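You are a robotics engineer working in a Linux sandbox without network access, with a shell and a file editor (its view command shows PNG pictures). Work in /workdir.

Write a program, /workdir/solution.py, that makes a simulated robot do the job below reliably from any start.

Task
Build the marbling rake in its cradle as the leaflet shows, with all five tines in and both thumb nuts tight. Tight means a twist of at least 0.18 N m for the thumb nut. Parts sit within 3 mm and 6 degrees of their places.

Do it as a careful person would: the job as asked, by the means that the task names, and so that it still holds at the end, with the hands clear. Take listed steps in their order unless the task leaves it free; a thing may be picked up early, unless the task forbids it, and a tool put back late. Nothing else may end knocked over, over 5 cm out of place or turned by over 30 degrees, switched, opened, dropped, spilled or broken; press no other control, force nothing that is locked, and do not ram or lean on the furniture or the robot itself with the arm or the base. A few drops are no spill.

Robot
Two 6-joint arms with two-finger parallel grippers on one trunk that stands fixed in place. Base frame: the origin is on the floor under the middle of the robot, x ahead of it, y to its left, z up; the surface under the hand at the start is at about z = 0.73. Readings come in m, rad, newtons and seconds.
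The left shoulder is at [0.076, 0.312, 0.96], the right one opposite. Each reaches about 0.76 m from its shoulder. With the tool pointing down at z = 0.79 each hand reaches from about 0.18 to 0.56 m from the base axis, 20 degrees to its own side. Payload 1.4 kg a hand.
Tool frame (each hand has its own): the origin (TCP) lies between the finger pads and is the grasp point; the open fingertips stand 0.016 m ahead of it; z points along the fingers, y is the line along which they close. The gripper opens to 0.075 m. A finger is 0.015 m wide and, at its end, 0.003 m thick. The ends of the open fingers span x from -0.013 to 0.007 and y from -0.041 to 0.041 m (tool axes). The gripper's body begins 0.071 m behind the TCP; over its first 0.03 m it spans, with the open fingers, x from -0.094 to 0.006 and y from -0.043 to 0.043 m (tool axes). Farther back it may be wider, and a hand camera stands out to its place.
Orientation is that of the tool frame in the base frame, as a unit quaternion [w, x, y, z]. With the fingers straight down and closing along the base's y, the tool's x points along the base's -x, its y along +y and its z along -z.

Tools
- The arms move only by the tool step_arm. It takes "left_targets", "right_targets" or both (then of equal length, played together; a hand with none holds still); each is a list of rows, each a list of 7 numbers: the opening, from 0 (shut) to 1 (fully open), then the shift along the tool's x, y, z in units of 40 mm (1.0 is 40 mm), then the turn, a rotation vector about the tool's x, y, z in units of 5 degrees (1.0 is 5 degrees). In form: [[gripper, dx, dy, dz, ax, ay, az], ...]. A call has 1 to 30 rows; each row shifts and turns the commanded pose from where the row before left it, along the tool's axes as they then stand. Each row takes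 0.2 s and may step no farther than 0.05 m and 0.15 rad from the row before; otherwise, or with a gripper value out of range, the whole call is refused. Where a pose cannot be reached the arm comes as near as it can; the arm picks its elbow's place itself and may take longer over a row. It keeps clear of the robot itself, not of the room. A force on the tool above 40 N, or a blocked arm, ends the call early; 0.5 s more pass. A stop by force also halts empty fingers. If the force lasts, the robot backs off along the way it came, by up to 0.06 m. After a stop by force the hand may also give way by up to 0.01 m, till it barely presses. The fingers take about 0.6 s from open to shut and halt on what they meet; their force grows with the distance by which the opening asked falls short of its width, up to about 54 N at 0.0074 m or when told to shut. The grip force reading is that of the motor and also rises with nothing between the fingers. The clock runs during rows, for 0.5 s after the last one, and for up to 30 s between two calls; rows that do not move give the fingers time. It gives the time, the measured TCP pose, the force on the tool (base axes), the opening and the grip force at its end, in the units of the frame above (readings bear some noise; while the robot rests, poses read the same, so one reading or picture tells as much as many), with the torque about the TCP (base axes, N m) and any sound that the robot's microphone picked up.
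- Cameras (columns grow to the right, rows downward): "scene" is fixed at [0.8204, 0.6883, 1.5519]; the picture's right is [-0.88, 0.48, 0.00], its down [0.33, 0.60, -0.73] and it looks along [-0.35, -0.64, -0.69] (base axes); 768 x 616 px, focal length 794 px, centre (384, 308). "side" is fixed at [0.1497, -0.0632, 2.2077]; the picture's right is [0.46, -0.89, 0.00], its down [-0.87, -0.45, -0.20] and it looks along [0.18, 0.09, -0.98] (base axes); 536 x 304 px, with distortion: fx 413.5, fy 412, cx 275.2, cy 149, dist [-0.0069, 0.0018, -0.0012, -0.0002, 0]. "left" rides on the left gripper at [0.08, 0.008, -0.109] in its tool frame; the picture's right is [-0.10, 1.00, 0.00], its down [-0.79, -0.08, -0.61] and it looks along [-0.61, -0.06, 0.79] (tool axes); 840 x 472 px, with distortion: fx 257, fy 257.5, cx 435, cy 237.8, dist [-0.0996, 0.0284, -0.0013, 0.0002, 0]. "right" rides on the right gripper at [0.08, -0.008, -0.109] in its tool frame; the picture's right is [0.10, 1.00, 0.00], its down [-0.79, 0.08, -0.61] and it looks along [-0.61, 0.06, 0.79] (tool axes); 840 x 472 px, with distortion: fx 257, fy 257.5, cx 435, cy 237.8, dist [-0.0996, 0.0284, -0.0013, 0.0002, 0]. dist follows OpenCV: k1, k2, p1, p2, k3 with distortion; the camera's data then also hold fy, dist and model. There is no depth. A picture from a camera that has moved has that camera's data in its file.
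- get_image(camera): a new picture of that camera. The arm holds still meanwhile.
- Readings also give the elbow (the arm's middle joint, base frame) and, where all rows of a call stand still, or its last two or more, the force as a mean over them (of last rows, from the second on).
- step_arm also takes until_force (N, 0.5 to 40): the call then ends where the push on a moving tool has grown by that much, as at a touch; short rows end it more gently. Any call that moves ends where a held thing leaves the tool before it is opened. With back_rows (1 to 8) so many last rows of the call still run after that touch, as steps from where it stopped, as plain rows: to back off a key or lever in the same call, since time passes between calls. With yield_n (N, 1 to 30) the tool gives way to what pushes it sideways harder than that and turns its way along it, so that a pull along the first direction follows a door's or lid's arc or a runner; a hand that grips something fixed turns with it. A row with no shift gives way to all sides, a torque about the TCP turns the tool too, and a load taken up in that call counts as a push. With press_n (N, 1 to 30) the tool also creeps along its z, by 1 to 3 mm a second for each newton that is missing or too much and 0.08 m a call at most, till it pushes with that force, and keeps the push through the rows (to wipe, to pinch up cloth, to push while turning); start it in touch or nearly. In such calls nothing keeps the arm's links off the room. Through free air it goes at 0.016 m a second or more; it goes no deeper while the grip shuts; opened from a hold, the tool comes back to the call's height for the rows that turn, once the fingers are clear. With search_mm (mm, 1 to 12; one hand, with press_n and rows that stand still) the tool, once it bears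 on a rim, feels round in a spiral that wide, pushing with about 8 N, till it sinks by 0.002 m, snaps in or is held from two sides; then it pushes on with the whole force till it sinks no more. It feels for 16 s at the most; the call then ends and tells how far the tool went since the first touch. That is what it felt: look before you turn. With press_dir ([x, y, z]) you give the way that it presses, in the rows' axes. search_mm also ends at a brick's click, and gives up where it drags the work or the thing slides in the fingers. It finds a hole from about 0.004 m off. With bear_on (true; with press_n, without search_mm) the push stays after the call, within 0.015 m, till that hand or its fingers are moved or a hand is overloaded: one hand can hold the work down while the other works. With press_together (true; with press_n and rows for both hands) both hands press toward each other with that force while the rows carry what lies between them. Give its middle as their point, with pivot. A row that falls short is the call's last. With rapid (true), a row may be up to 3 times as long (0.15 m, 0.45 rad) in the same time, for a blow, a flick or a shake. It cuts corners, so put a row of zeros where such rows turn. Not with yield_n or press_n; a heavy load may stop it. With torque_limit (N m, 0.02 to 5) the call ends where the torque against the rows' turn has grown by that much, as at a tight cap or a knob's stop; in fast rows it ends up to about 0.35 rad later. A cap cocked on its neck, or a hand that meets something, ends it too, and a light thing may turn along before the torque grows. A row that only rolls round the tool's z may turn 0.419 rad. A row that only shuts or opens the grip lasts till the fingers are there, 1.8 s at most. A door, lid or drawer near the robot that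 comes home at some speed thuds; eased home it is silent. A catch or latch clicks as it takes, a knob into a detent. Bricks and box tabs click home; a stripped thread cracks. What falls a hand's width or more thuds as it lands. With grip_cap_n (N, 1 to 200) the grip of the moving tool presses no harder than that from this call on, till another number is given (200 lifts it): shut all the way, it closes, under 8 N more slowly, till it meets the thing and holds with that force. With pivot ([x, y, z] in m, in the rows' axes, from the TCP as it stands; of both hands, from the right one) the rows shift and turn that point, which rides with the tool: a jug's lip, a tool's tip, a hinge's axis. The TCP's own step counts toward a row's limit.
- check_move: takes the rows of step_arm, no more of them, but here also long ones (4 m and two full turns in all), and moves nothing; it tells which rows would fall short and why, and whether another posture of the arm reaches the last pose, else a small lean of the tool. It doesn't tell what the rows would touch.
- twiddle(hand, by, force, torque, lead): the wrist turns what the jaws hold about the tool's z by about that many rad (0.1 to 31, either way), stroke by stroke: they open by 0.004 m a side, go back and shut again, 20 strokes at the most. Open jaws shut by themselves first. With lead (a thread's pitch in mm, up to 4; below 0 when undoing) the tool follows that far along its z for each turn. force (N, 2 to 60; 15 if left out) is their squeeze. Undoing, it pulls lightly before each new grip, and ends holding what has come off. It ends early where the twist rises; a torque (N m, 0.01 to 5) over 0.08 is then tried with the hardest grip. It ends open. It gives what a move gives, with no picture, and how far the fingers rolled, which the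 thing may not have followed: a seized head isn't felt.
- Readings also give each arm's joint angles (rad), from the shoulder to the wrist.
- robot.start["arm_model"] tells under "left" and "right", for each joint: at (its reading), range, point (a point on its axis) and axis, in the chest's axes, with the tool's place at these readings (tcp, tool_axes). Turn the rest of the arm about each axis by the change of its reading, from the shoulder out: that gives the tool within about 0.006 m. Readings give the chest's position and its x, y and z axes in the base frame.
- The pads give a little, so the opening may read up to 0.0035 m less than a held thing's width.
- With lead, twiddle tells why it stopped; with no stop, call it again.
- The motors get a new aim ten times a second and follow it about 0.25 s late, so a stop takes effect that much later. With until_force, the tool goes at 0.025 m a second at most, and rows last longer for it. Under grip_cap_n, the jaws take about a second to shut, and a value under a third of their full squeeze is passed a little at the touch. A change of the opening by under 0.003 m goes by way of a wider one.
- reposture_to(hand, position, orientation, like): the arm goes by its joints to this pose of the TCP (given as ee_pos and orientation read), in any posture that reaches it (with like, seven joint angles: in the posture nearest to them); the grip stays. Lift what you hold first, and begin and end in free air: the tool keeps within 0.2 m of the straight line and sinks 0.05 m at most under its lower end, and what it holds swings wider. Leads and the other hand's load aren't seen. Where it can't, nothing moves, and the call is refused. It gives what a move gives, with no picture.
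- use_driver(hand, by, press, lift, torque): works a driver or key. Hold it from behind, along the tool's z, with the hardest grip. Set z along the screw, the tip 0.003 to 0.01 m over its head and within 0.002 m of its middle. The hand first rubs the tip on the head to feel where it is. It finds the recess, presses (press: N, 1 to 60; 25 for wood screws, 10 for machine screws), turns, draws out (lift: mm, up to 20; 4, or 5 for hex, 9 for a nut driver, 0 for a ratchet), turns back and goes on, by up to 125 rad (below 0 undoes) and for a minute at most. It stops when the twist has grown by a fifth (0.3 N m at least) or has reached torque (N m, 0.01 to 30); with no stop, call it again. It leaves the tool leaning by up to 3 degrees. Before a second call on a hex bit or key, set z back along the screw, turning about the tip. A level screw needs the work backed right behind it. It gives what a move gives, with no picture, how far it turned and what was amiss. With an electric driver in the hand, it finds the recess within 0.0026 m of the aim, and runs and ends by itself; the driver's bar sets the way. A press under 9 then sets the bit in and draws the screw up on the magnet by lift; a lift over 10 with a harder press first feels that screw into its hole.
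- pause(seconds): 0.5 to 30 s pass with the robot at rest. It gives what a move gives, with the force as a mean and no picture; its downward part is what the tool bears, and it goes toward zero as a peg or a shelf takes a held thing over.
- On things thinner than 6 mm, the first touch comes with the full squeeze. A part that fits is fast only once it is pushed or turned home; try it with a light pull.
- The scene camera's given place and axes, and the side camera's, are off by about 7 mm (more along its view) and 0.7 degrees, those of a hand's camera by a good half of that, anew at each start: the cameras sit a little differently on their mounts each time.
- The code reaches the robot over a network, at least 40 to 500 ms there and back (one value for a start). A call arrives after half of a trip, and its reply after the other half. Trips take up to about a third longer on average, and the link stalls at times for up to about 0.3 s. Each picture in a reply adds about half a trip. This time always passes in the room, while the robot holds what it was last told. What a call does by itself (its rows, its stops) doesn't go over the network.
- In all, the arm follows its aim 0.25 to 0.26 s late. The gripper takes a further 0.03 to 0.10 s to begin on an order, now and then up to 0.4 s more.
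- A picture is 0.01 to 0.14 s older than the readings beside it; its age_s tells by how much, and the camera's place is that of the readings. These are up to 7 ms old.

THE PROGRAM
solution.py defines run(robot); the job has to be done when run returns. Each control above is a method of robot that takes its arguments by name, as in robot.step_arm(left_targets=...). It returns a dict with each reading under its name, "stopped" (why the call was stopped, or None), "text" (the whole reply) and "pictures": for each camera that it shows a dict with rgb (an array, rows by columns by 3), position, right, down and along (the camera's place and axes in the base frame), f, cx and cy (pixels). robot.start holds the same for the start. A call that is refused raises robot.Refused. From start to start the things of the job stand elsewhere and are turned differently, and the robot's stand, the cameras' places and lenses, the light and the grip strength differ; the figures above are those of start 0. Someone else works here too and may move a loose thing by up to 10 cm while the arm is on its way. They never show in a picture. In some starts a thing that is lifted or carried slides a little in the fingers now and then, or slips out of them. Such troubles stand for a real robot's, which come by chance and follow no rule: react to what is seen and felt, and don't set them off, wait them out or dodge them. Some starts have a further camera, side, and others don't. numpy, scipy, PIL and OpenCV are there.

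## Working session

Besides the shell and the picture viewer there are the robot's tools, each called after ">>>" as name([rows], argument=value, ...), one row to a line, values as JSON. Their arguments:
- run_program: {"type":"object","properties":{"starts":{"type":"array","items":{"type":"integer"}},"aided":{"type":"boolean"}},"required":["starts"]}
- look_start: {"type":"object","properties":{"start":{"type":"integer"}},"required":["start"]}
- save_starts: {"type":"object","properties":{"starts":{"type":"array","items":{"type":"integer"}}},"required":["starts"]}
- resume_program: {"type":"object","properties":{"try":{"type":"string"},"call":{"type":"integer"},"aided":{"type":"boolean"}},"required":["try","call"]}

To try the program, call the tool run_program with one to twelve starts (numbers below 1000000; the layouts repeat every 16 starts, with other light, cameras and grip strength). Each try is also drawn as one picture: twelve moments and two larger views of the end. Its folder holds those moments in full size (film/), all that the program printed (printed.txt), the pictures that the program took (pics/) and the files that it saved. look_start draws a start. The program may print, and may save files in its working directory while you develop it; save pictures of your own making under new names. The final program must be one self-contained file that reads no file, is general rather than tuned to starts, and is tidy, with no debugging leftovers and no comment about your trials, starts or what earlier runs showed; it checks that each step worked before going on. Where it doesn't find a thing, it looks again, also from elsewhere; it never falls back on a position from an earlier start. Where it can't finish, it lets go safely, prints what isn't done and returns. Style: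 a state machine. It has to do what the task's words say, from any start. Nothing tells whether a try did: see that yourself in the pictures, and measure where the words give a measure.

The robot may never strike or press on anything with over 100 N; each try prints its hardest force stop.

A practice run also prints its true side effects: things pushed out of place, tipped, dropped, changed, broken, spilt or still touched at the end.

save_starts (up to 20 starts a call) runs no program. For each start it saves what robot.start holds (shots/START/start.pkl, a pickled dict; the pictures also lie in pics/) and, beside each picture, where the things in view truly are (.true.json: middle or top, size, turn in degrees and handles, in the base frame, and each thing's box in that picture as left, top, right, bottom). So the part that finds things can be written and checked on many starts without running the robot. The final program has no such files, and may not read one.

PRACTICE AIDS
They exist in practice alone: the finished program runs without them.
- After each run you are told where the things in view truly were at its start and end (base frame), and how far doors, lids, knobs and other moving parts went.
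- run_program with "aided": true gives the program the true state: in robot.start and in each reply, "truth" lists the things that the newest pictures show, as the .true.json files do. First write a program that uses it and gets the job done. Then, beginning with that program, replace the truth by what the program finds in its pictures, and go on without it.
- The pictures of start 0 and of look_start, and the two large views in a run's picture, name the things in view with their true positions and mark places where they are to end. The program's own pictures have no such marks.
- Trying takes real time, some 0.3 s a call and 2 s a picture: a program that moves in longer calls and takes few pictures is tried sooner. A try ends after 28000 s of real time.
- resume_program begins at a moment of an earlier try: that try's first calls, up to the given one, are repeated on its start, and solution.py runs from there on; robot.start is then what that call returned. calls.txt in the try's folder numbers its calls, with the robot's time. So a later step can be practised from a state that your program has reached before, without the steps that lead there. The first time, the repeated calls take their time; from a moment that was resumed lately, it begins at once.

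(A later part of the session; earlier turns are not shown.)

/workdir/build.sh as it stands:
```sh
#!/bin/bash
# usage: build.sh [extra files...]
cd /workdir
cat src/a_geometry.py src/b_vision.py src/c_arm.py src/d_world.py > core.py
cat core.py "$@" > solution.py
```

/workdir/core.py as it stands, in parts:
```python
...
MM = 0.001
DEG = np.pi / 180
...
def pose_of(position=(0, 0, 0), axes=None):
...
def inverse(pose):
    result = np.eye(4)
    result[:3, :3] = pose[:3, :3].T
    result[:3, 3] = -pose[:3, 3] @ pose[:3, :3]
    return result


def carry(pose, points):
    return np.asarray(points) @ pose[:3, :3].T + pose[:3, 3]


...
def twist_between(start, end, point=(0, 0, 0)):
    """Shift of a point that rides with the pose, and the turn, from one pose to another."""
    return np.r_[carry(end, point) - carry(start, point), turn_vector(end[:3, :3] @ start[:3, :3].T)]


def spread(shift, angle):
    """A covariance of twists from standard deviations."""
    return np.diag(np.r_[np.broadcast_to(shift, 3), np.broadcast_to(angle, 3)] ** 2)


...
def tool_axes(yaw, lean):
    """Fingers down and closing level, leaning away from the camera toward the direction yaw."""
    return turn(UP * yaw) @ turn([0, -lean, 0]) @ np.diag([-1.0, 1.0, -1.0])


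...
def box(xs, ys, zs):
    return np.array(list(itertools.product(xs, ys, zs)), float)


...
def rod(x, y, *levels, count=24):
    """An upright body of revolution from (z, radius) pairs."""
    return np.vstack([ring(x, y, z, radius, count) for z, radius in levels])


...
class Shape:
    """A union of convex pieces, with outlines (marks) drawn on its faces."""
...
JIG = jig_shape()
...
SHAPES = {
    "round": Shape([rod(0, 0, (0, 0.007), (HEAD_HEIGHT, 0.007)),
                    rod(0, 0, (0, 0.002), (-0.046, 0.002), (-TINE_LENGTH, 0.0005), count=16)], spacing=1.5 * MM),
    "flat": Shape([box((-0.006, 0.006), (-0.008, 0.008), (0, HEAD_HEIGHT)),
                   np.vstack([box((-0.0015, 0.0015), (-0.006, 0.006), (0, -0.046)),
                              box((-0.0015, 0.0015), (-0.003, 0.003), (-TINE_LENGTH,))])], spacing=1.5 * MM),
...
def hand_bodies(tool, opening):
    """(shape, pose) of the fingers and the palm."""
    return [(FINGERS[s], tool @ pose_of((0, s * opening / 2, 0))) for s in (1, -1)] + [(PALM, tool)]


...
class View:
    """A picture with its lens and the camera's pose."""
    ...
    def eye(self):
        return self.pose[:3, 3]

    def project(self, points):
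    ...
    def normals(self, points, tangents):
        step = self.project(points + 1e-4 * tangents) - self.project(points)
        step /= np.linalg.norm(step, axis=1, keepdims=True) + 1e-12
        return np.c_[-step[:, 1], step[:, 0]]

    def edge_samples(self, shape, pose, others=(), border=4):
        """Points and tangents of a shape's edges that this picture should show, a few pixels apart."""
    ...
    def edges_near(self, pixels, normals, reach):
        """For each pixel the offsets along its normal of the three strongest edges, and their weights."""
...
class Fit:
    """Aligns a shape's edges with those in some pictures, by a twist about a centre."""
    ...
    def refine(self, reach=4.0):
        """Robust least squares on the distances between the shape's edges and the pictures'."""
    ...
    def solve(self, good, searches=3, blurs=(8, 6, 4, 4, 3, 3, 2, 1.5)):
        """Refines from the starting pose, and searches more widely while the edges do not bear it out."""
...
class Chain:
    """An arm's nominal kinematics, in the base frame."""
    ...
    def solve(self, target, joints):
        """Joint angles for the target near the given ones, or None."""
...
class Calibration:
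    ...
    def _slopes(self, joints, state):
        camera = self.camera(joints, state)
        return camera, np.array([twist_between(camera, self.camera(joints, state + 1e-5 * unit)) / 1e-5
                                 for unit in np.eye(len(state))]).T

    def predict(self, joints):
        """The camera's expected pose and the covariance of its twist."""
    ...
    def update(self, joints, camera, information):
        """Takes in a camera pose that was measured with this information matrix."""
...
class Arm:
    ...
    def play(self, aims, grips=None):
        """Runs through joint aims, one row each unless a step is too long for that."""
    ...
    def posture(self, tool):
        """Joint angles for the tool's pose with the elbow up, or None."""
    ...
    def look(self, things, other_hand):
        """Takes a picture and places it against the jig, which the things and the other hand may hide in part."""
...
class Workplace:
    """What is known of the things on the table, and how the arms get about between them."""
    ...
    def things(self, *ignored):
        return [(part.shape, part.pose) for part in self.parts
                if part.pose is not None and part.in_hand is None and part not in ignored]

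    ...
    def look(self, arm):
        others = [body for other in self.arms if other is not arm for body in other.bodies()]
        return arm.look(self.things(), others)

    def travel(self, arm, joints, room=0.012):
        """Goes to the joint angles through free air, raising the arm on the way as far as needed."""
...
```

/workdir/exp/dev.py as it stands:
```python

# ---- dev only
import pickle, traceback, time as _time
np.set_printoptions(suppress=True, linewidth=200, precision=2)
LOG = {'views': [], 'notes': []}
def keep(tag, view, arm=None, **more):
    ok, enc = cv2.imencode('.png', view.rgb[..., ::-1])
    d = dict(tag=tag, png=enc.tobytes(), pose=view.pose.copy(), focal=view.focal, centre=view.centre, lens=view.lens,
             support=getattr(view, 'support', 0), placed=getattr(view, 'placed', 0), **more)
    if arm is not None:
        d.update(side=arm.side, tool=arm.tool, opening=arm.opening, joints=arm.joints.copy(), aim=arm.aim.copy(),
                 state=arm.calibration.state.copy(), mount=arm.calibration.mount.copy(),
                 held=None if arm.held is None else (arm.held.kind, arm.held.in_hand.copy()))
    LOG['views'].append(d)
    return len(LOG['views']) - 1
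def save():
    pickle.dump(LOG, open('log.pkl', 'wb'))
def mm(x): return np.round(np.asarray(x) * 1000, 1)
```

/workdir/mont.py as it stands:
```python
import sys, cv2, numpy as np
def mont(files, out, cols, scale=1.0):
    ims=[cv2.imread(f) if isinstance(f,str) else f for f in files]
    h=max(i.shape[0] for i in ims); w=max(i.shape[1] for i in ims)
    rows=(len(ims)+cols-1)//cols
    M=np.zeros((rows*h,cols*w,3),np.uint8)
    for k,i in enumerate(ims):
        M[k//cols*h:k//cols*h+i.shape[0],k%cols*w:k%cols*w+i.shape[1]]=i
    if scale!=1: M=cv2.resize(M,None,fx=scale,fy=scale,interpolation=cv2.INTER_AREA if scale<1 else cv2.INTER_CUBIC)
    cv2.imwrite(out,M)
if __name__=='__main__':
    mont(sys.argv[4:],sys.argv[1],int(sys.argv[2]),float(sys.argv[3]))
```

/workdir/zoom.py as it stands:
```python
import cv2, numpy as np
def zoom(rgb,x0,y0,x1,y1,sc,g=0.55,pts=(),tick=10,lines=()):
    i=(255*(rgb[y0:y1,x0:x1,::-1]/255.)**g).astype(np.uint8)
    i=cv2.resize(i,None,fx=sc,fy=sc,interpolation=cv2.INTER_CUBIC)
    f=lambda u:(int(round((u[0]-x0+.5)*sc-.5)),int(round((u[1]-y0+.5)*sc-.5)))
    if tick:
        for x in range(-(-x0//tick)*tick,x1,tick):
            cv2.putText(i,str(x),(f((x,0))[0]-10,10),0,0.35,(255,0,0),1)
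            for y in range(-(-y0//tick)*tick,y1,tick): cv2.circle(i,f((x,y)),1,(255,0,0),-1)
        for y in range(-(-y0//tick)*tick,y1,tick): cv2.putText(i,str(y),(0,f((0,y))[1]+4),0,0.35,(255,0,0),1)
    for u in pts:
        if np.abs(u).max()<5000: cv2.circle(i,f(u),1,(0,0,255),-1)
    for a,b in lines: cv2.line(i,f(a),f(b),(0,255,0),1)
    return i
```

```bash
cd /workdir; cat runs/006_start0/printed.txt | cut -c1-170 | head -90; cat > lv.py <<'E'
import pickle,cv2,numpy as np
from core import *
import core
from zoom import zoom
from mont import mont
np.set_printoptions(suppress=True,linewidth=200,precision=2)
def load(run):
    return pickle.load(open(f'runs/{run}/log.pkl','rb'))['views']
def view(d):
    rgb=cv2.imdecode(np.frombuffer(d['png'],np.uint8),1)[...,::-1].copy()
    P=d['pose']
    v=View(dict(rgb=rgb,position=P[:3,3],right=P[:3,0],down=P[:3,1],along=P[:3,2],f=d['focal'][0],fy=d['focal'][1],cx=d['centre'][0]+.5,cy=d['centre'][1]+.5,dist=d['lens']))
    if 'tool' in d: v.blockers=hand_bodies(d['tool'],d['opening'])
    v.d=d
    return v
def around(v,point,half,sc,bodies=(),g=0.6,flip=True,label=None,pts=()):
    u=v.project(np.array(point)).round().astype(int)
    hx,hy=(half,half) if np.isscalar(half) else half
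    x0=int(np.clip(u[0]-hx,0,v.size[0]-2*hx));y0=int(np.clip(u[1]-hy,0,v.size[1]-2*hy))
    P=[v.project(np.array(p)) for p in pts]
    for sh,po in bodies:
        p,_=v.edge_samples(sh,po)
        if len(p): P+=list(v.project(p))
    i=zoom(v.rgb,x0,y0,x0+2*hx,y0+2*hy,sc,g,pts=P,tick=0)
    if flip: i=i[::-1,::-1].copy()
    if label is not None: cv2.putText(i,str(label),(3,14),0,0.5,(0,0,255),1)
    return i
def mm(x): return np.round(np.asarray(x)*1000,1)
E
```

```text
0 left survey sup 0.90 True corr [-15.    2.3   3.5  32.7  25.5 -68.8] cpu 0.4
   joint miss [ 0.8 12.  -4.   5.8  0.1  3.2] tips [1.7 0.6 3.2]
1 left survey sup 0.92 True corr [-1.8  1.8 -0.7  5.5  3.2  2.8] cpu 0.4
   joint miss [-0.7  3.6 -1.5  1.9 -0.5 -0.4] tips None
2 left survey sup 0.86 True corr [ 1.4 -4.4  1.4 -6.2  1.7 -3.2] cpu 0.3
   joint miss [ 1.3  3.6 -7.   7.  -1.9 -0.6] tips [1.6 0.6 3.2]
3 left survey sup 0.89 True corr [-1.   0.9 -3.2 10.7  5.7  2.7] cpu 0.3
   joint miss [-0.5  2.2 -2.8  7.7 -4.4 -2.9] tips None
4 left park sup 0.88 True corr [ 1.  -0.5  1.  -0.2 -5.9 -1. ] cpu 0.1
5 right survey sup 0.91 True corr [-22.8  -1.7   5.7 -30.4   3.3 -16.2] cpu 0.3
   joint miss [-1.9 13.4  0.5  1.7 -1.2 -3.8] tips None
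6 right survey sup 0.90 True corr [-2.1 -4.1 -1.9 -6.5  2.4 -2.2] cpu 0.4
   joint miss [ 3.  -2.3  5.2 -5.9 -1.3  2.2] tips None
7 right survey sup 0.88 True corr [ 2.1  2.3  2.   2.2 -2.2  4.1] cpu 0.1
   joint miss [-4.4  1.9  1.9 -0.6 -4.3 -2.5] tips [-3.6 -2.7  6.5]
8 right survey sup 0.90 True corr [-1.9  0.3 -3.1 -5.   7.4 -2.4] cpu 0.3
   joint miss [-0.3  1.1 -3.4 11.2 -3.7 -2.9] tips [-3.5 -2.7  6.2]
9 right park sup 0.93 True corr [ 0.6  0.5  1.3  1.  -5.   1.9] cpu 0.1
10 left hover sup 0.78 True corr [-0.8  1.8 -0.8  1.   2.3  4. ] cpu 0.1
miss [ 0.8  1.4 -5.2  2.4 -1.9  3.1]
11 left at sup 0.77 True corr [ 0.2 -0.   0.3 -1.6 -0.5  2. ] cpu 0.1
miss True [ 0.5  0.6 -0.2  2.6 -6.3 -0.7]
12 left at sup 0.79 True corr [ 0.1 -0.8 -0.4  0.6 -0.2 -3.6] cpu 0.1
miss True [-0.2  0.1 -0.3 -2.7 -3.5 -1.7]
width 0.0125 54.2
13 left shut sup 0.78 True corr [-0.2 -0.5 -0.4  0.5  0.8 -2.5] cpu 0.1
in hand [ 6.5  0.3 19.1]
14 left lift20 sup 0.79 True corr [-0.3  0.2 -0.7  1.3  1.4  1.1] cpu 0.1
15 left lift sup 0.80 True corr [-0.8 -1.3 -0.3 -1.2  1.8 -1.9] cpu 0.1
16 left show sup 0.90 True corr [ 0.8  1.3 -0.2  2.7 -0.5  0.7] cpu 0.1
17 right other sup 0.84 True corr [ 1.1 -3.1 -0.9 -3.3 -1.5 -5. ] cpu 0.3
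18 left over sup 0.84 True corr [-1.1 -1.4  0.3 -1.4 -0.3 -1. ] cpu 0.1
19 left near sup 0.86 True corr [-0.2 -0.4  0.3 -1.3  0.4 -0.4] cpu 0.1
miss False [ 0.1  0.7 -0.3 -3.7  4.3 -1.8] lag [ 5.9 12.4  7.3  3.1  3.5  5. ] [ 3.5 15.5  5.5  7.9  3.3  3.3]
20 left near sup 0.85 True corr [ 0.7  2.  -0.9  2.4  0.7  3.2] cpu 0.1
miss True [-0.4 -0.1  0.4 -0.3  2.5 -1.3] lag [ 5.9 12.4  7.3  3.1  3.5  5. ] [ 3.5 15.5  5.5  7.6  3.4  3.3]
21 left near sup 0.87 True corr [ 0.2  0.4 -0.2  0.5 -0.2  0.3] cpu 0.1
22 right othernear sup 0.87 True corr [-1.   0.7 -0.4  1.2  1.1  3.2] cpu 0.1
h -0.002 miss [ 0.2  1.4 -0.2  2.6  1.2  0.9] F [-3.6, 0.8, 0.0]
23 left in sup 0.86 True corr [ 0.5  0.7  0.9 -1.1 -1.1  1.4] cpu 0.1
h -0.008 miss [-0.3 -0.1 -1.9  0.3 -1.2  0.1] F [0.2, -0.1, 1.0]
24 left in sup 0.84 True corr [-0.1 -0.6  0.1 -1.1 -0.  -0.9] cpu 0.1
h -0.03 miss [ 1.1  0.4 -0.8  1.  -0.7  0.2] F [-0.1, 1.1, 1.8]
25 left in sup 0.81 True corr [ 0.3  0.4  0.1 -0.1 -0.2 -0.9] cpu 0.1
h -0.05 miss [ 0.4  0.5 -1.4  1.4  1.1  1.9] F [-0.8, 1.0, 1.8]
26 left in sup 0.78 True corr [-0.1 -0.1 -0.  -0.3  0.1 -0.4] cpu 0.1
27 left done sup 0.84 True corr [-1.5 -2.1 -1.9  2.1  2.4 -3.7] cpu 0.3
28 left hover sup 0.82 True corr [-0.4 -1.   1.  -2.1 -1.4 -2.8] cpu 0.1
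miss [-0.7  1.9 -5.2  3.4  1.6  6.3]
29 left at sup 0.83 True corr [-0.2 -0.2  0.4  0.1  0.4  0.8] cpu 0.1
miss False [ -0.9   0.9  -1.5 -11.8   2.3  -4. ]
30 left at sup 0.85 True corr [ 0.1  2.5 -0.9  0.7  2.   5.3] cpu 0.3
miss True [-0.5 -0.5 -0.  -4.7 -3.3 -3.5]
width 0.0147 54.0
31 left shut sup 0.85 True corr [ 0.3  0.4  0.2 -0.3 -1.1  2.5] cpu 0.1
in hand [ 7.2  0.4 19.2]
32 left lift20 sup 0.81 True corr [-0.4 -1.9 -0.9  1.   0.7 -5.3] cpu 0.1
33 left lift sup 0.89 True corr [-0.4 -0.2  0.2 -0.4  0.4 -0.6] cpu 0.1
34 left show sup 0.89 True corr [ 1.6  1.1  1.3 -0.2 -1.7  2.7] cpu 0.1
35 right other sup 0.76 True corr [ 1.4 -1.2 -0.4 -0.1 -0.7 -3.9] cpu 0.1
36 left over sup 0.85 True corr [-1.  -2.4  0.4 -1.7 -1.6 -4.9] cpu 0.1
37 left near sup 0.85 True corr [-0.2 -0.1 -0.1 -1.4  0.2  0.7] cpu 0.1
miss False [  1.1   0.3  -0.3   9.5 -12.7   2.1] lag [ 5.9 15.6  3.3 -0.   5.5  4.3] [ 3.4 15.5  6.2  9.5  4.1  3.3]
38 left near sup 0.84 True corr [ 0.   0.6 -0.6  2.2  0.8 -0.2] cpu 0.1
miss False [  0.7   0.4  -0.4   8.2 -11.5   2.9] lag [ 5.9 15.6  3.3 -0.   5.5  4.3] [ 3.4 15.5  6.2  9.5  4.1  3.3]
39 left near sup 0.83 True corr [ 0.2  0.3  0.1 -0.1 -0.3  1. ] cpu 0.1
40 right othernear sup 0.86 True corr [-1.1  1.4  0.2  0.6  1.1  5.1] cpu 0.1
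h -0.002 miss [-1.3  2.7 -3.1  4.3  1.6  2. ] F [1.9, -0.1, 2.0]
41 left in sup 0.82 True corr [ 1.   1.7  0.6 -1.3 -0.3  3.2] cpu 0.1
h -0.008 miss [ 0.1  0.8 -0.4 -0.9 -3.7  0.4] F [1.4, 0.0, 1.4]
42 left in sup 0.83 True corr [ 0.2  0.3 -0.4  1.  -0.2  1. ] cpu 0.1
h -0.03 miss [-0.9 -0.4 -1.8 -1.5  0.1 -2.4] F [2.9, -2.8, 2.1]
43 left in sup 0.82 True corr [-0.3 -0.7 -0.2  0.4  0.2 -0.9] cpu 0.1
h -0.05 miss [-0.5  0.7 -1.  -2.6  3.9  1.2] F [-0.5, 2.0, 2.4]
44 left in sup 0.79 True corr [-0.   0.3  0.4 -1.   1.3  0.5] cpu 0.1
45 left done sup 0.82 True corr [-1.2 -1.9 -1.7  2.1  1.3 -5.5] cpu 0.4
                                                                                                                                                                          
```

```bash
cd /workdir && python3 - <<'E'
from lv import *
D=load('006_start0')
ims=[]
for k,d in enumerate(D):
    if d['tag'] in('show','other','othernear'):
        h=[e for e in D[:k+1] if e['side']=='left'][-1]
        po=h['tool']@h['held'][1]
        v=view(d)
        ims.append(around(v,carry(po,(0,0,-0.02)),(40,70),5,[] ,label=f"{k} {d['tag']}"))
mont(ims,'v/m1.png',3)
E
```

```text
(no output)
```

View /workdir/v/m1.png

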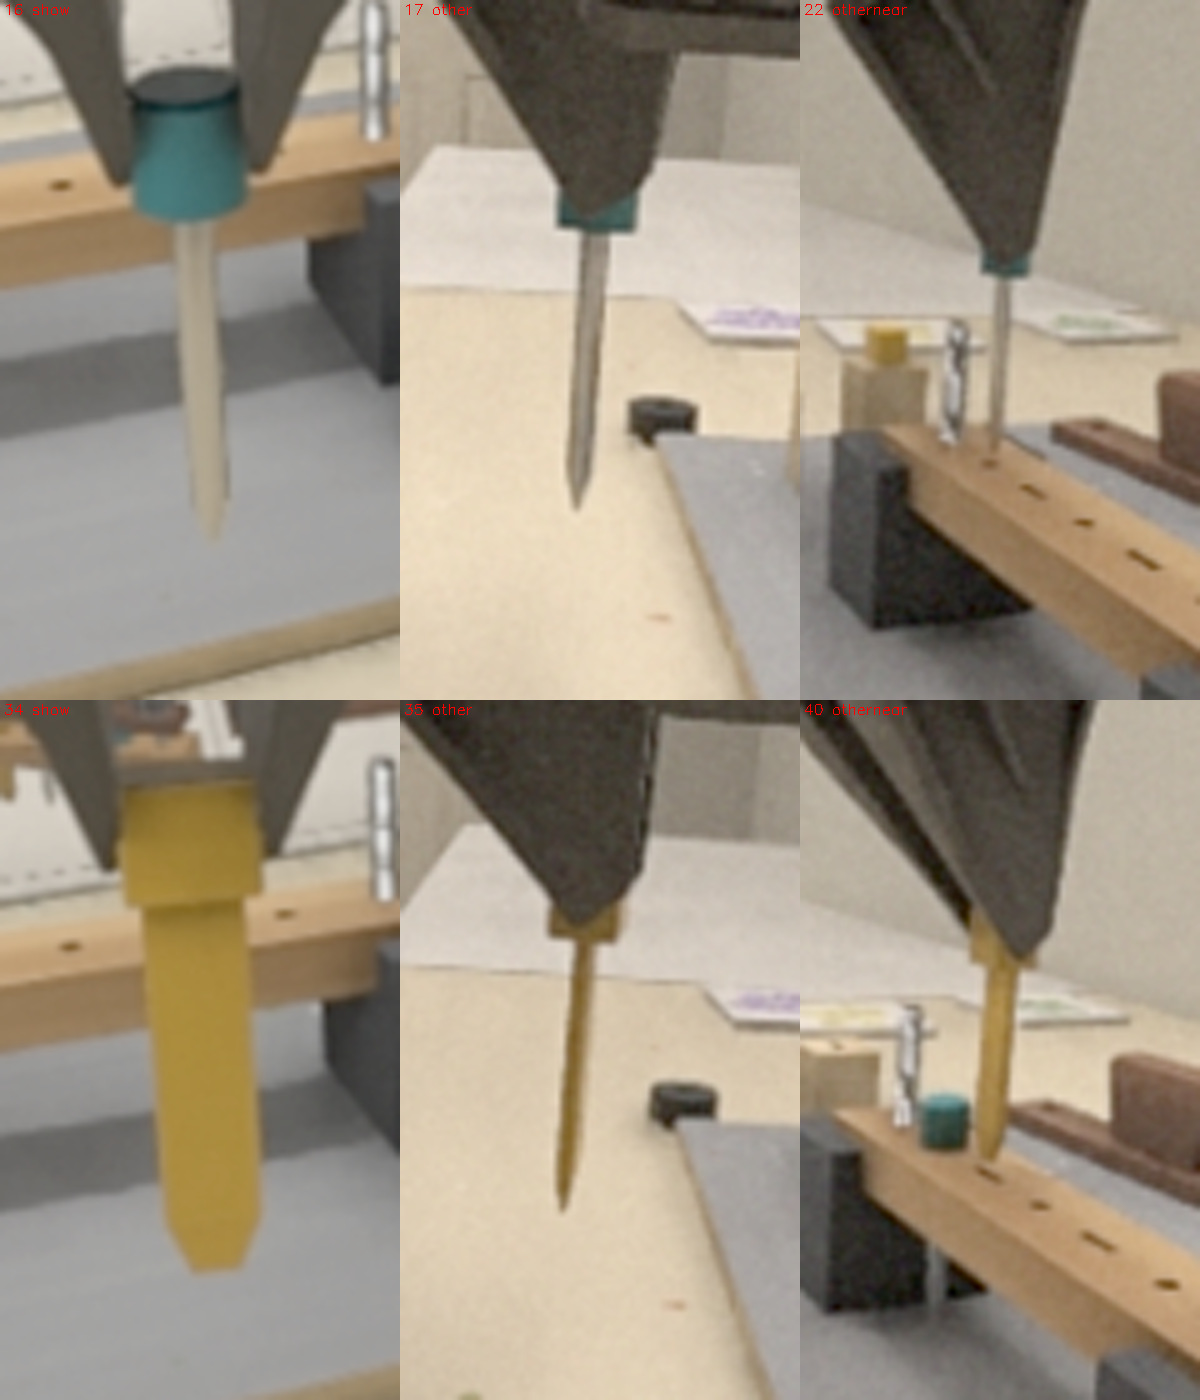

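```bash
cd /workdir && cat > shapefit.py <<'E'
from lv import *
def score(shape,pose,views,others=()):
    tot=0;n=0
    for v in views:
        p,t=v.edge_samples(shape,pose,others)
        if len(p)<4: continue
        o,w=v.edges_near(v.project(p),v.normals(p,t),3)
        tot+=(np.minimum(2*w,1)*np.exp(-(o/0.6)**2)).max(1).sum();n+=len(p)
    return tot,n
def tune(make,par,steps,groups,prior,rounds=4):
    """groups: list of [pose, views, others]"""
    par=dict(par)
    def total(par,upd=False):
        sh=make(**par);T=0;N=0
        for g in groups:
            f=Fit(sh,g[0],g[1],prior,others=g[2]).refine(2.5)
            if upd: g[0]=f.pose
            t,n=score(sh,f.pose,g[1],g[2]);T+=t;N+=n
        return T/N
    total(par,True)
    for r in range(rounds):
        for k,st in steps.items():
            xs=par[k]+st*np.arange(-3,4)/(1+r*0.5)
            sc=np.array([total({**par,k:x}) for x in xs])
            w=np.exp((sc-sc.max())/0.004);par[k]=float((xs*w).sum()/w.sum())
        print(round(total(par,True),3),{k:round(v,2) for k,v in par.items()})
    return par
E
python3 - <<'E'
from shapefit import *
def rnd(R,r,cone,tip,L): return Shape([rod(0,0,(0,R*MM),(.014,R*MM)),rod(0,0,(0,r*MM),((cone-L)*MM,r*MM),(-L*MM,tip*MM),count=16)],spacing=1*MM)
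def flt(t,w,cone,tt,tw,L): return Shape([box((-.006,.006),(-.008,.008),(0,.014)),np.vstack([box((-t*MM,t*MM),(-w*MM,w*MM),(0,(cone-L)*MM)),box((-tt*MM,tt*MM),(-tw*MM,tw*MM),(-L*MM,))])],spacing=1*MM)
G={'round':[],'flat':[]}
for run in ('006_start0','006_start9'):
    D=load(run)
    for a,b in ((16,17),(34,35),(21,22),(39,40)):
        d=D[a];po=d['tool']@d['held'][1];vs=[view(D[a]),view(D[b])]
        vs[1].blockers+=vs[0].blockers
        f=Fit(SHAPES[d['held'][0]],po,vs,spread(2*MM,0.03)).solve(0.9,2,(3,2,1.5))
        print(run,a,d['held'][0],f.support,'head',mm(twist_between(po,f.pose)),'tip',mm(twist_between(po,f.pose,(0,0,-.05))[:3]),'tipat',mm(carry(f.pose,(0,0,-.05))))
        if a in(16,34): G[d['held'][0]].append([f.pose,vs,()])
pr=tune(rnd,dict(R=7,r=2.2,cone=6,tip=0.4,L=50),dict(R=.1,r=.1,cone=.7,tip=.12,L=.3),G['round'],spread(2*MM,0.03),3)
pf=tune(flt,dict(t=1.5,w=6,cone=6,tt=0.5,tw=3,L=50),dict(t=.1,w=.1,cone=.7,tt=.15,tw=.2,L=.3),G['flat'],spread(2*MM,0.03),3)
ims=[]
for sh,gs in ((rnd(**pr),G['round']),(flt(**pf),G['flat'])):
    for po,vs,_ in gs:
        for v in vs: ims.append(around(v,carry(po,(0,0,-.02)),(25,60),6,[(sh,po)]))
mont(ims,'v/m1.png',4)
E
```

```text
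006_start0 16 round 0.8095238208770752 head [-1.2 -0.2  1.1 19.3  4.6 -2.5] tip [-1.5  0.8  1.1] tipat [-141.5    1.9  807.6]
006_start0 34 flat 0.7232142686843872 head [-2.7  0.2  1.3  7.7 12.1 -0.3] tip [-3.3  0.6  1.3] tipat [-144.7    2.6  806.8]
006_start0 21 round 0.8928571343421936 head [ 0.7 -0.4 -0.  15.3 11.  -0.1] tip [ 0.1  0.4 -0. ] tipat [  0.7  52.9 797.4]
006_start0 39 flat 0.8738738894462585 head [ -0.7  -0.4   1.    3.6 -13.4  -6.6] tip [-0.1 -0.3  1. ] tipat [ -0.4  25.7 799.5]
006_start9 16 round 0.9074074029922485 head [-0.  -0.3  0.7 17.8 -0.1 -1.6] tip [-0.   0.6  0.7] tipat [-138.7    0.9  813.2]
006_start9 34 flat 0.6465517282485962 head [-3.   0.9  1.9  7.9 13.9 -2.4] tip [-3.7  1.3  1.9] tipat [-147.4    2.8  807.5]
006_start9 21 round 0.7637130618095398 head [-0.2 -0.5  0.6  5.8 -2.8  1.9] tip [-0.1 -0.2  0.6] tipat [ -0.   52.  797.3]
006_start9 39 flat 0.8280220031738281 head [ -0.5   0.3   1.2   4.5 -18.   -7.2] tip [0.4 0.5 1.2] tipat [  0.7  27.5 799.6]
0.728 {'R': 6.72, 'r': 2.5, 'cone': 6.6, 'tip': 0.57, 'L': 49.98}
0.725 {'R': 6.64, 'r': 2.47, 'cone': 6.51, 'tip': 0.51, 'L': 49.99}
0.723 {'R': 6.69, 'r': 2.45, 'cone': 6.58, 'tip': 0.53, 'L': 49.98}
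0.626 {'t': 1.8, 'w': 5.86, 'cone': 6.28, 'tt': 0.64, 'tw': 3.2, 'L': 50.35}
0.626 {'t': 1.79, 'w': 5.82, 'cone': 6.51, 'tt': 0.67, 'tw': 3.22, 'L': 50.35}
0.628 {'t': 1.81, 'w': 5.84, 'cone': 6.59, 'tt': 0.68, 'tw': 3.21, 'L': 50.29}
```

View /workdir/v/m1.png

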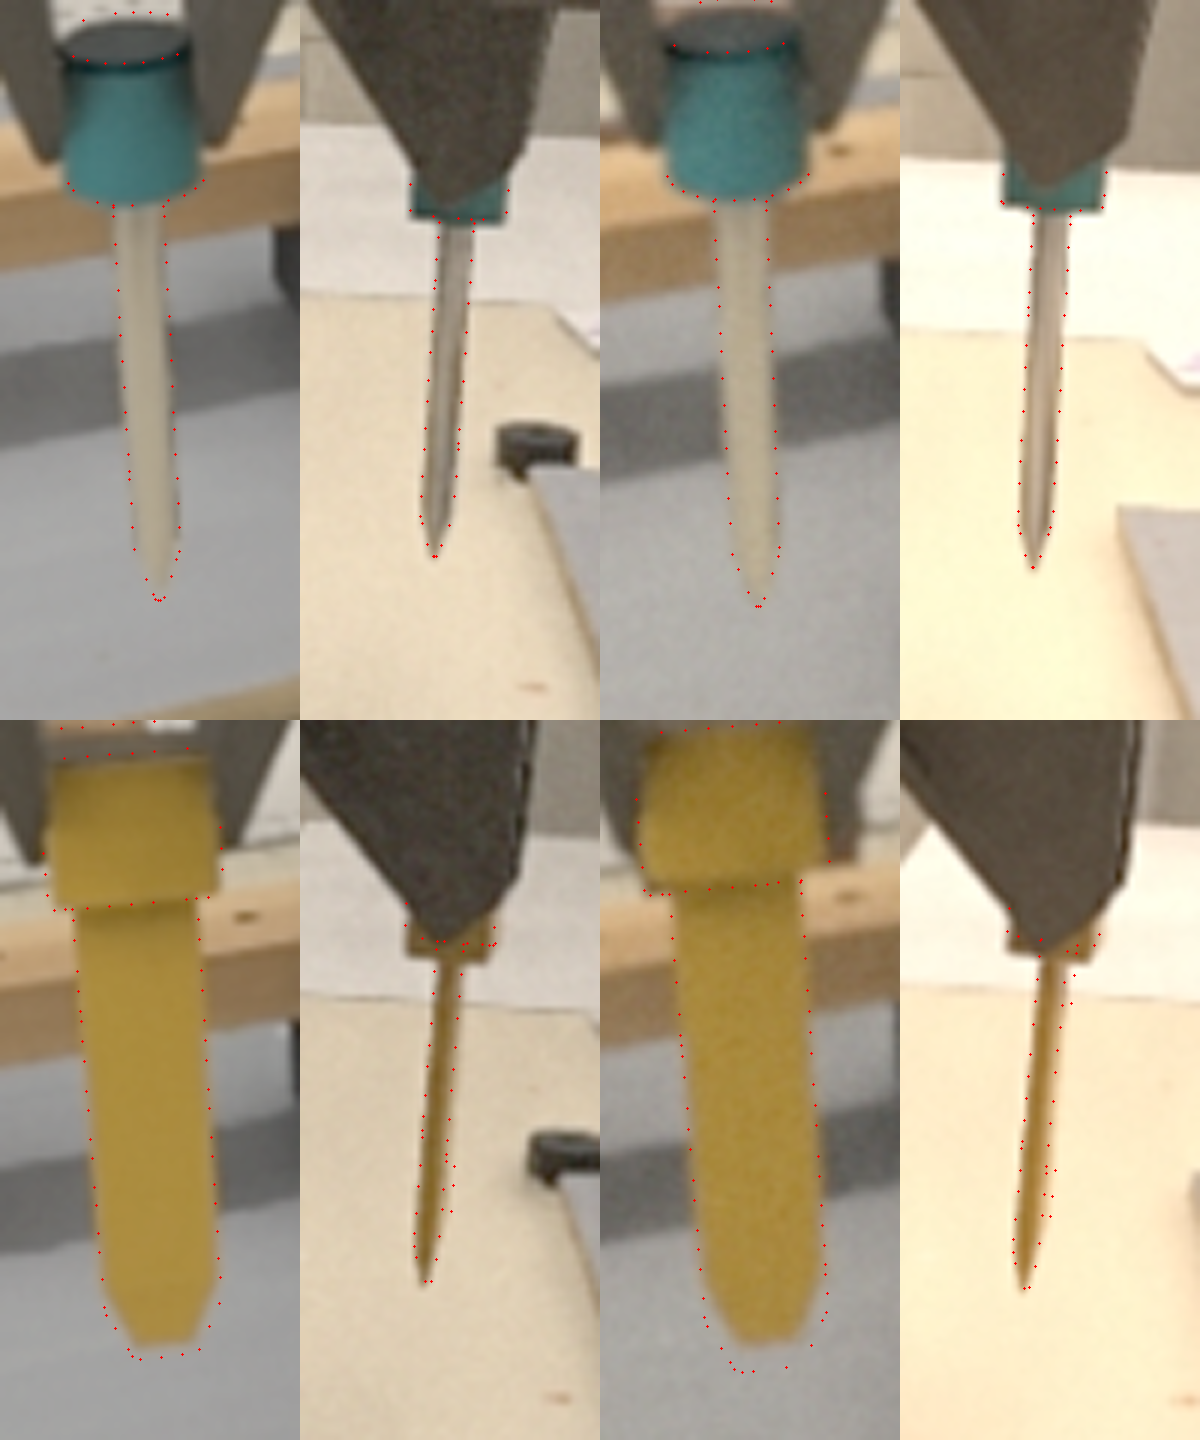

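```bash
cd /workdir && cat runs/006_start9/printed.txt | cut -c1-170 | sed -n 19,66p; python3 - <<'E'
from lv import *
D=load('006_start9')
ims=[]
for k in range(37,45):
    d=D[k];v=view(d)
    ims.append(around(v,(0,0.026,0.805),(35,45),4,[] ,label=f"{k} {d['tag']}"))
    print(k,mm(d['joints']-D[36]['joints']),mm(d['aim']-d['joints'])) if d['side']=='left' else 0
mont(ims,'v/m1.png',4)
E
```

```text
10 left hover sup 0.71 True corr [-0.7  1.  -0.8 -0.7  2.5  3.5] cpu 0.1
miss [-0.4  0.6 -5.3  0.1 -2.5 -0.2]
11 left at sup 0.72 True corr [ 0.1  0.1  0.2 -1.3  0.   1.9] cpu 0.1
miss True [  0.2  -0.5  -0.2   2.9 -13.6   4.9]
12 left at sup 0.73 True corr [-0.6 -1.4 -0.3  2.9 -0.2 -4.7] cpu 0.1
miss True [ -0.   -0.3  -0.3  -2.5 -10.9   1.6]
width 0.0126 54.7
13 left shut sup 0.73 True corr [-0.3 -0.6 -0.1 -1.4  0.9 -0.6] cpu 0.1
in hand [ 7.2  0.4 19.4]
14 left lift20 sup 0.71 True corr [-0.1  0.1 -0.3  0.7  0.7 -0.5] cpu 0.1
15 left lift sup 0.75 True corr [-0.5 -0.3 -0.4 -0.6  1.5 -0.8] cpu 0.1
16 left show sup 0.88 True corr [ 1.3  1.  -0.3  0.4 -1.4  3.9] cpu 0.1
17 right other sup 0.83 True corr [  1.6  -5.3   0.1  -0.8   1.  -10.1] cpu 0.3
18 left over sup 0.82 True corr [-1.2 -1.5 -0.5  1.2 -0.3 -3.2] cpu 0.1
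19 left near sup 0.81 True corr [ 1.2  1.8  0.7 -2.  -0.3  4.4] cpu 0.1
miss False [ 0.4 -0.7  0.3 -3.1 -3.7 -0.2] lag [ 4.8 14.2  8.8  4.6  6.5  7.2] [ 4.8 10.6  5.1  8.3  4.1  7.9]
20 left near sup 0.81 True corr [-0.4  0.  -0.8  0.2  2.3 -1. ] cpu 0.1
miss False [ 0.2  0.2  1.3  1.2 -3.2  0.1] lag [ 4.9 14.2  8.8  4.6  6.5  7.2] [ 4.8 10.6  5.1  7.4  3.8  7.9]
21 left near sup 0.81 True corr [ 0.2  0.2 -0.1  1.6 -1.4 -1.3] cpu 0.1
22 right othernear sup 0.85 True corr [-0.3  2.2 -0.6  2.3  3.6  7.5] cpu 0.1
h -0.002 miss [ 0.6  0.3 -0.3 -0.3 -1.3 -0.6] F [1.6, -0.8, 2.0]
23 left in sup 0.82 True corr [ 0.2  0.   0.6 -2.4 -0.1  1.2] cpu 0.1
h -0.008 miss [ 0.6 -0.4 -0.5 -1.4 -1.8  2.2] F [0.6, -1.3, 1.5]
24 left in sup 0.79 True corr [ 0.2 -0.  -0.2 -0.2 -0.2  0.8] cpu 0.1
h -0.03 miss [ 0.6  0.2 -0.   1.5  1.7 -6.5] F [1.4, 0.0, 2.0]
25 left in sup 0.80 True corr [-0.1  0.1  0.5  0.5 -0.  -1.4] cpu 0.1
h -0.05 miss [-0.5 -2.7 -0.2 -3.3 -1.3 -3.3] F [-0.7, 0.8, 1.4]
26 left in sup 0.78 True corr [-1.2 -2.3  0.1  0.   0.1 -2.6] cpu 0.3
27 left done sup 0.81 True corr [-0.5 -0.3 -1.3  0.4  1.8 -2. ] cpu 0.1
28 left hover sup 0.88 True corr [ 0.   0.1  1.  -0.4 -1.5 -0.8] cpu 0.1
miss [ 1.3  1.7 -1.1  2.9 -5.   2.1]
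29 left at sup 0.86 True corr [ 0.1  2.4 -0.  -0.1  0.9  6.6] cpu 0.1
miss True [ 0.5 -0.3  1.3  1.7 -4.5  0.8]
30 left at sup 0.84 True corr [-0.2 -0.4 -0.3 -0.2  0.7 -0.6] cpu 0.1
miss True [ -0.5  -0.4   0.7 -11.8   4.6  -6.7]
width 0.0149 55.1
31 left shut sup 0.85 True corr [ 0.   0.8 -0.3  0.3  0.5  1.2] cpu 0.1
in hand [ 6.9 -0.4 18.3]
32 left lift20 sup 0.86 True corr [-0.1 -0.2 -0.3  0.1  0.3 -1.1] cpu 0.1
33 left lift sup 0.86 True corr [-0.1 -1.7 -0.3  0.5 -0.3 -3.7] cpu 0.1
34 left show sup 0.87 True corr [ 1.5  1.2  0.8  1.5 -2.5  3.7] cpu 0.1
35 right other sup 0.82 True corr [ 1.5 -2.1  0.6 -0.8 -1.8 -6.3] cpu 0.4
36 left over sup 0.83 True corr [-1.3 -2.8  0.4 -2.5 -1.6 -3.6] cpu 0.1
37 left near sup 0.82 True corr [ 0.   0.4  0.1  0.8  0.3 -0.9] cpu 0.1
miss True [ 0.4  0.3 -0.7 -2.4  4.  -0.4] lag [ 4.6 11.8  2.3  4.6  4.9  5.9] [ 3.1 10.6  4.6 10.   3.4  6.7]
38 left near sup 0.81 True corr [ 0.6  1.3 -0.3  0.4  0.8  1.2] cpu 0.1
miss True [ 0.  -0.4 -0.4 -0.9  3.1 -0.2] lag [ 4.6 11.8  2.3  4.6  4.9  5.9] [ 3.1 10.6  4.6 10.   3.9  6.7]
39 left near sup 0.81 True corr [ 0.2  0.5 -0.   1.2 -0.2  0.9] cpu 0.1
37 [ -7.2  21.5  14.9 -30.2  -0.1   0.1] [-3.6 16.5 -4.  -7.2 -3.8 -5.2]
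38 [ -4.2  25.8  14.4 -39.    5.3   2. ] [ -1.8   1.1  -0.6 -11.1   1.8   5.8]
39 [ -4.   25.1  15.6 -40.4   3.2   2. ] [ 0.5  1.4 -2.3 -9.3 -5.1 -0.4]
41 [ -3.8  27.9  25.  -57.9   3.1   2. ] [ 0.7 18.  -3.1 -3.4 -7.1  7.5]
42 [ -4.1  31.6  32.5 -84.3   2.3   2. ] [ 1.2 22.3  1.1  4.  -6.   7.2]
43 [   0.2   34.5   51.9 -143.8   13.9    0.1] [  1.1  49.9  18.8  -2.8 -17.4   9.3]
44 [  -1.2   34.9   74.5 -199.5   21.1   -7. ] [ -5.6  83.5  20.1  -3.9 -28.2  14.6]
```

View /workdir/v/m1.png

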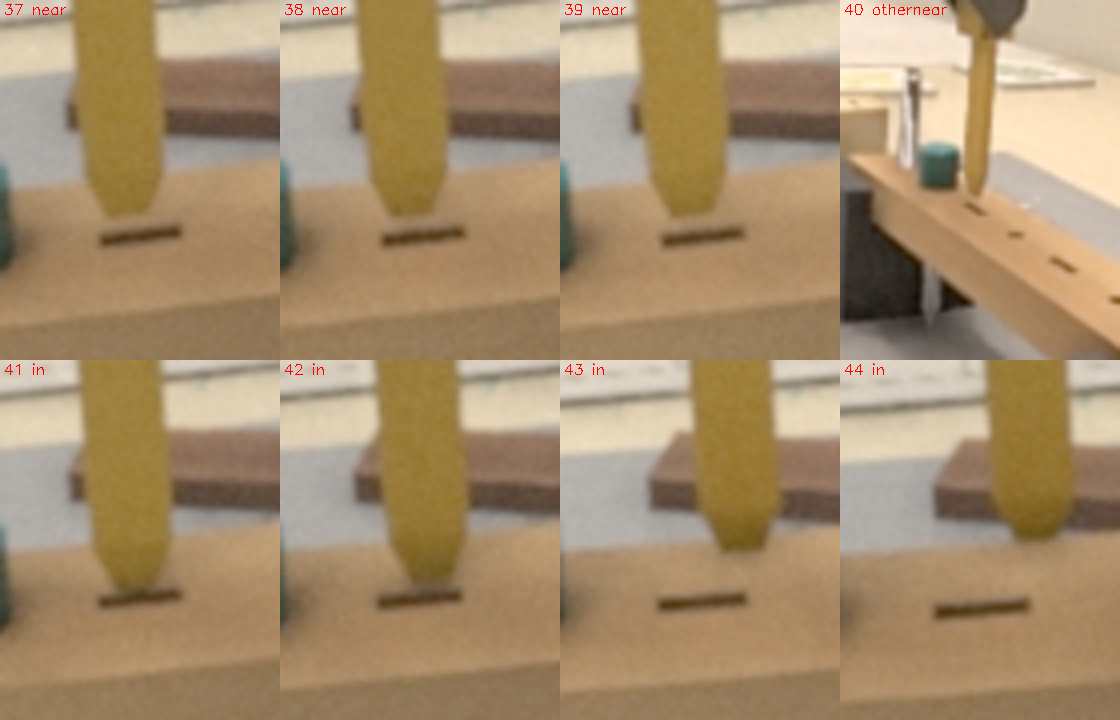

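```bash
cd /workdir && cat > exp/e7.py <<'E'

def run(robot):
    try:
        main(robot)
    except Exception:
        traceback.print_exc()
    save()
    print(' ' * 1900)

def main(robot):
    W = Workplace(robot)
    seed = int(abs(robot.start['left_ee_pos'][0]) * 1e4)
    rnd = np.random.RandomState(seed)
    arm = W.arms[seed % 2]
    s = arm.sign
    print(arm.side)
    tips = []
    for p, yaw, lean in (((-0.19, s * 0.24, 0.96), 0, 10), ((-0.13, s * 0.12, 0.91), -s * 30, 20), ((-0.10, s * 0.28, 0.90), -s * 50, 5), ((-0.10, s * 0.10, 0.89), 0, 40)):
        W.travel(arm, arm.posture(pose_of(p, tool_axes(yaw * DEG, lean * DEG))))
        v = W.look(arm)
    q = arm.posture(pose_of((-0.01, s * 0.04, 0.875), tool_axes(-s * 15 * DEG, 40 * DEG)))
    W.travel(arm, q)
    way = np.ones(6)
    rec = []
    aim = arm.aim.copy(); mid = aim.copy()
    for k in range(110):
        way = np.where(rnd.rand(6) < 0.12, -way, way)
        way = np.where(abs(aim - mid) > 0.03, -np.sign(aim - mid), way)
        step = way * rnd.choice([0, 1.5, 3, 3, 5, 8, 14], 6) * 1e-3
        n = rnd.choice([1, 3])
        arm.play([aim + step * (i + 1) / n for i in range(n)])
        aim = aim + step
        v = View(robot.get_image(camera=arm.side)['pictures'][arm.side])
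        v.pose, prior = arm.calibration.predict(arm.joints)
        v.blockers = hand_bodies(arm.tool, arm.opening)
        fit = Fit(JIG, np.eye(4), [v], 2 * prior, v.eye, W.things()).solve(0.7, 2, (4, 3, 2, 1.5))
        cam = inverse(fit.pose) @ v.pose
        if k == 0: arm.calibration.update(arm.joints, cam, fit.information); st = arm.calibration.state.copy()
        c0, sl = arm.calibration._slopes(arm.joints, st)
        rec.append(dict(aim=aim.copy(), q=arm.joints.copy(), raw=np.array(arm.reply[arm.side + '_joint angles'])[Chain.MOVING], n=n, tw=twist_between(c0, cam), sl=sl[:, :6], info=fit.information, sup=fit.support,
                        F=arm.reply[arm.side + '_ft_force'], T=arm.reply[arm.side + '_torque']))
    LOG['rec'] = rec
E
./build.sh exp/dev.py exp/e7.py
```

```text
(no output)
```

>>> run_program(starts=[0,1,9,12])

```text
start 0: the program ran to its end; ended at 223 s after 229 calls; force stops 0; side effects: none; picture: runs/007_start0/film.png
truly, at the start (base frame, m): round tine middle [0.52, 0.22, 0.775], turned -90.0 degrees; round tine middle [0.52, 0.165, 0.775], turned -90.0 degrees; round tine middle [0.52, -0.22, 0.775], turned -90.0 degrees; flat tine middle [0.58, 0.195, 0.775], turned -90.0 degrees; flat tine middle [0.52, -0.165, 0.775], turned -90.0 degrees; handle bar middle [0.708, 0.154, 0.765], turned 96.0 degrees; thumb nut middle [0.47, 0.301, 0.738], turned 100.0 degrees; thumb nut middle [0.51, -0.082, 0.749], turned -36.0 degrees; orange poured coaster middle [0.575, -0.54, 0.734], turned -93.0 degrees; purple poured coaster middle [0.565, 0.545, 0.734], turned -86.0 degrees
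truly, at the end (base frame, m): round tine middle [0.52, 0.22, 0.775], turned -90.0 degrees; round tine middle [0.52, 0.165, 0.775], turned -90.0 degrees; round tine middle [0.52, -0.22, 0.775], turned -90.0 degrees; flat tine middle [0.58, 0.195, 0.775], turned -90.0 degrees; flat tine middle [0.52, -0.165, 0.775], turned -90.0 degrees; handle bar middle [0.708, 0.154, 0.765], turned 96.0 degrees; thumb nut middle [0.47, 0.301, 0.738], turned 100.0 degrees; thumb nut middle [0.51, -0.082, 0.749], turned -36.0 degrees; rake head middle [0.555, 0.0, 0.804], turned -90.0 degrees; rake parts board middle [0.59, 0.0, 0.761], turned -90.0 degrees; rake leaflet middle [0.868, -0.044, 0.863], turned -86.0 degrees; purple poured coaster middle [0.565, 0.545, 0.734], turned -86.0 degrees
right

start 1: the program ran to its end; ended at 177 s after 229 calls; force stops 0; side effects: none; picture: runs/007_start1/film.png
truly, at the start (base frame, m): round tine middle [0.47, 0.22, 0.775], turned -90.0 degrees; round tine middle [0.47, 0.165, 0.775], turned -90.0 degrees; round tine middle [0.47, -0.22, 0.775], turned -90.0 degrees; flat tine middle [0.53, 0.195, 0.775], turned -90.0 degrees; flat tine middle [0.47, -0.165, 0.775], turned -90.0 degrees; handle bar middle [0.582, 0.034, 0.765], turned 75.0 degrees; thumb nut middle [0.405, 0.202, 0.743], turned 62.0 degrees; thumb nut middle [0.653, -0.055, 0.749], turned -38.0 degrees; purple poured coaster middle [0.515, 0.545, 0.734], turned -86.0 degrees; orange poured coaster middle [0.525, -0.54, 0.734], turned -93.0 degrees
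truly, at the end (base frame, m): round tine middle [0.47, 0.22, 0.775], turned -90.0 degrees; round tine middle [0.47, 0.165, 0.775], turned -90.0 degrees; round tine middle [0.47, -0.22, 0.775], turned -90.0 degrees; flat tine middle [0.53, 0.195, 0.775], turned -90.0 degrees; flat tine middle [0.47, -0.165, 0.775], turned -90.0 degrees; handle bar middle [0.582, 0.034, 0.765], turned 75.0 degrees; thumb nut middle [0.405, 0.202, 0.743], turned 62.0 degrees; thumb nut middle [0.653, -0.055, 0.749], turned -38.0 degrees; rake head middle [0.505, 0.0, 0.804], turned -90.0 degrees; rake parts board middle [0.54, 0.0, 0.761], turned -90.0 degrees; rake leaflet middle [0.824, 0.071, 0.863], turned -88.0 degrees; orange poured coaster middle [0.525, -0.54, 0.734], turned -93.0 degrees
left

start 9: the program ran to its end; ended at 166 s after 229 calls; force stops 0; side effects: none; picture: runs/007_start9/film.png
truly, at the start (base frame, m): round tine middle [0.52, 0.22, 0.775], turned -90.0 degrees; round tine middle [0.52, 0.165, 0.775], turned -90.0 degrees; round tine middle [0.52, -0.22, 0.775], turned -90.0 degrees; flat tine middle [0.58, 0.195, 0.775], turned -90.0 degrees; flat tine middle [0.52, -0.165, 0.775], turned -90.0 degrees; handle bar middle [0.663, -0.057, 0.765], turned -107.0 degrees; thumb nut middle [0.441, 0.051, 0.738], turned 68.0 degrees; thumb nut middle [0.474, -0.055, 0.749], turned -130.0 degrees; rake head middle [0.555, 0.0, 0.804], turned -90.0 degrees; purple poured coaster middle [0.565, 0.545, 0.734], turned -86.0 degrees; rake parts board middle [0.59, 0.0, 0.761], turned -90.0 degrees
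truly, at the end (base frame, m): round tine middle [0.52, 0.22, 0.775], turned -90.0 degrees; round tine middle [0.52, 0.165, 0.775], turned -90.0 degrees; round tine middle [0.52, -0.22, 0.775], turned -90.0 degrees; flat tine middle [0.58, 0.195, 0.775], turned -90.0 degrees; flat tine middle [0.52, -0.165, 0.775], turned -90.0 degrees; handle bar middle [0.663, -0.057, 0.765], turned -107.0 degrees; thumb nut middle [0.441, 0.051, 0.738], turned 68.0 degrees; thumb nut middle [0.474, -0.055, 0.749], turned -130.0 degrees; rake head middle [0.555, 0.0, 0.804], turned -90.0 degrees; rake parts board middle [0.59, 0.0, 0.761], turned -90.0 degrees; rake leaflet middle [0.869, -0.068, 0.863], turned -88.0 degrees
left

start 12: the program ran to its end; ended at 170 s after 229 calls; force stops 0; side effects: none; picture: runs/007_start12/film.png
truly, at the start (base frame, m): round tine middle [0.52, 0.22, 0.775], turned -90.0 degrees; round tine middle [0.52, 0.165, 0.775], turned -90.0 degrees; round tine middle [0.52, -0.22, 0.775], turned -90.0 degrees; flat tine middle [0.58, 0.195, 0.775], turned -90.0 degrees; flat tine middle [0.52, -0.165, 0.775], turned -90.0 degrees; handle bar middle [0.638, -0.109, 0.765], turned -99.0 degrees; thumb nut middle [0.617, 0.137, 0.749], turned 140.0 degrees; thumb nut middle [0.555, -0.298, 0.738], turned -50.0 degrees; purple poured coaster middle [0.565, 0.545, 0.734], turned -86.0 degrees; orange poured coaster middle [0.575, -0.54, 0.734], turned -93.0 degrees
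truly, at the end (base frame, m): round tine middle [0.52, 0.22, 0.775], turned -90.0 degrees; round tine middle [0.52, 0.165, 0.775], turned -90.0 degrees; round tine middle [0.52, -0.22, 0.775], turned -90.0 degrees; flat tine middle [0.58, 0.195, 0.775], turned -90.0 degrees; flat tine middle [0.52, -0.165, 0.775], turned -90.0 degrees; handle bar middle [0.638, -0.109, 0.765], turned -99.0 degrees; thumb nut middle [0.617, 0.137, 0.749], turned 140.0 degrees; thumb nut middle [0.555, -0.298, 0.738], turned -50.0 degrees; rake head middle [0.555, 0.0, 0.804], turned -90.0 degrees; rake parts board middle [0.59, 0.0, 0.761], turned -90.0 degrees; rake leaflet middle [0.863, -0.027, 0.863], turned -95.0 degrees; orange poured coaster middle [0.575, -0.54, 0.734], turned -93.0 degrees
left
```

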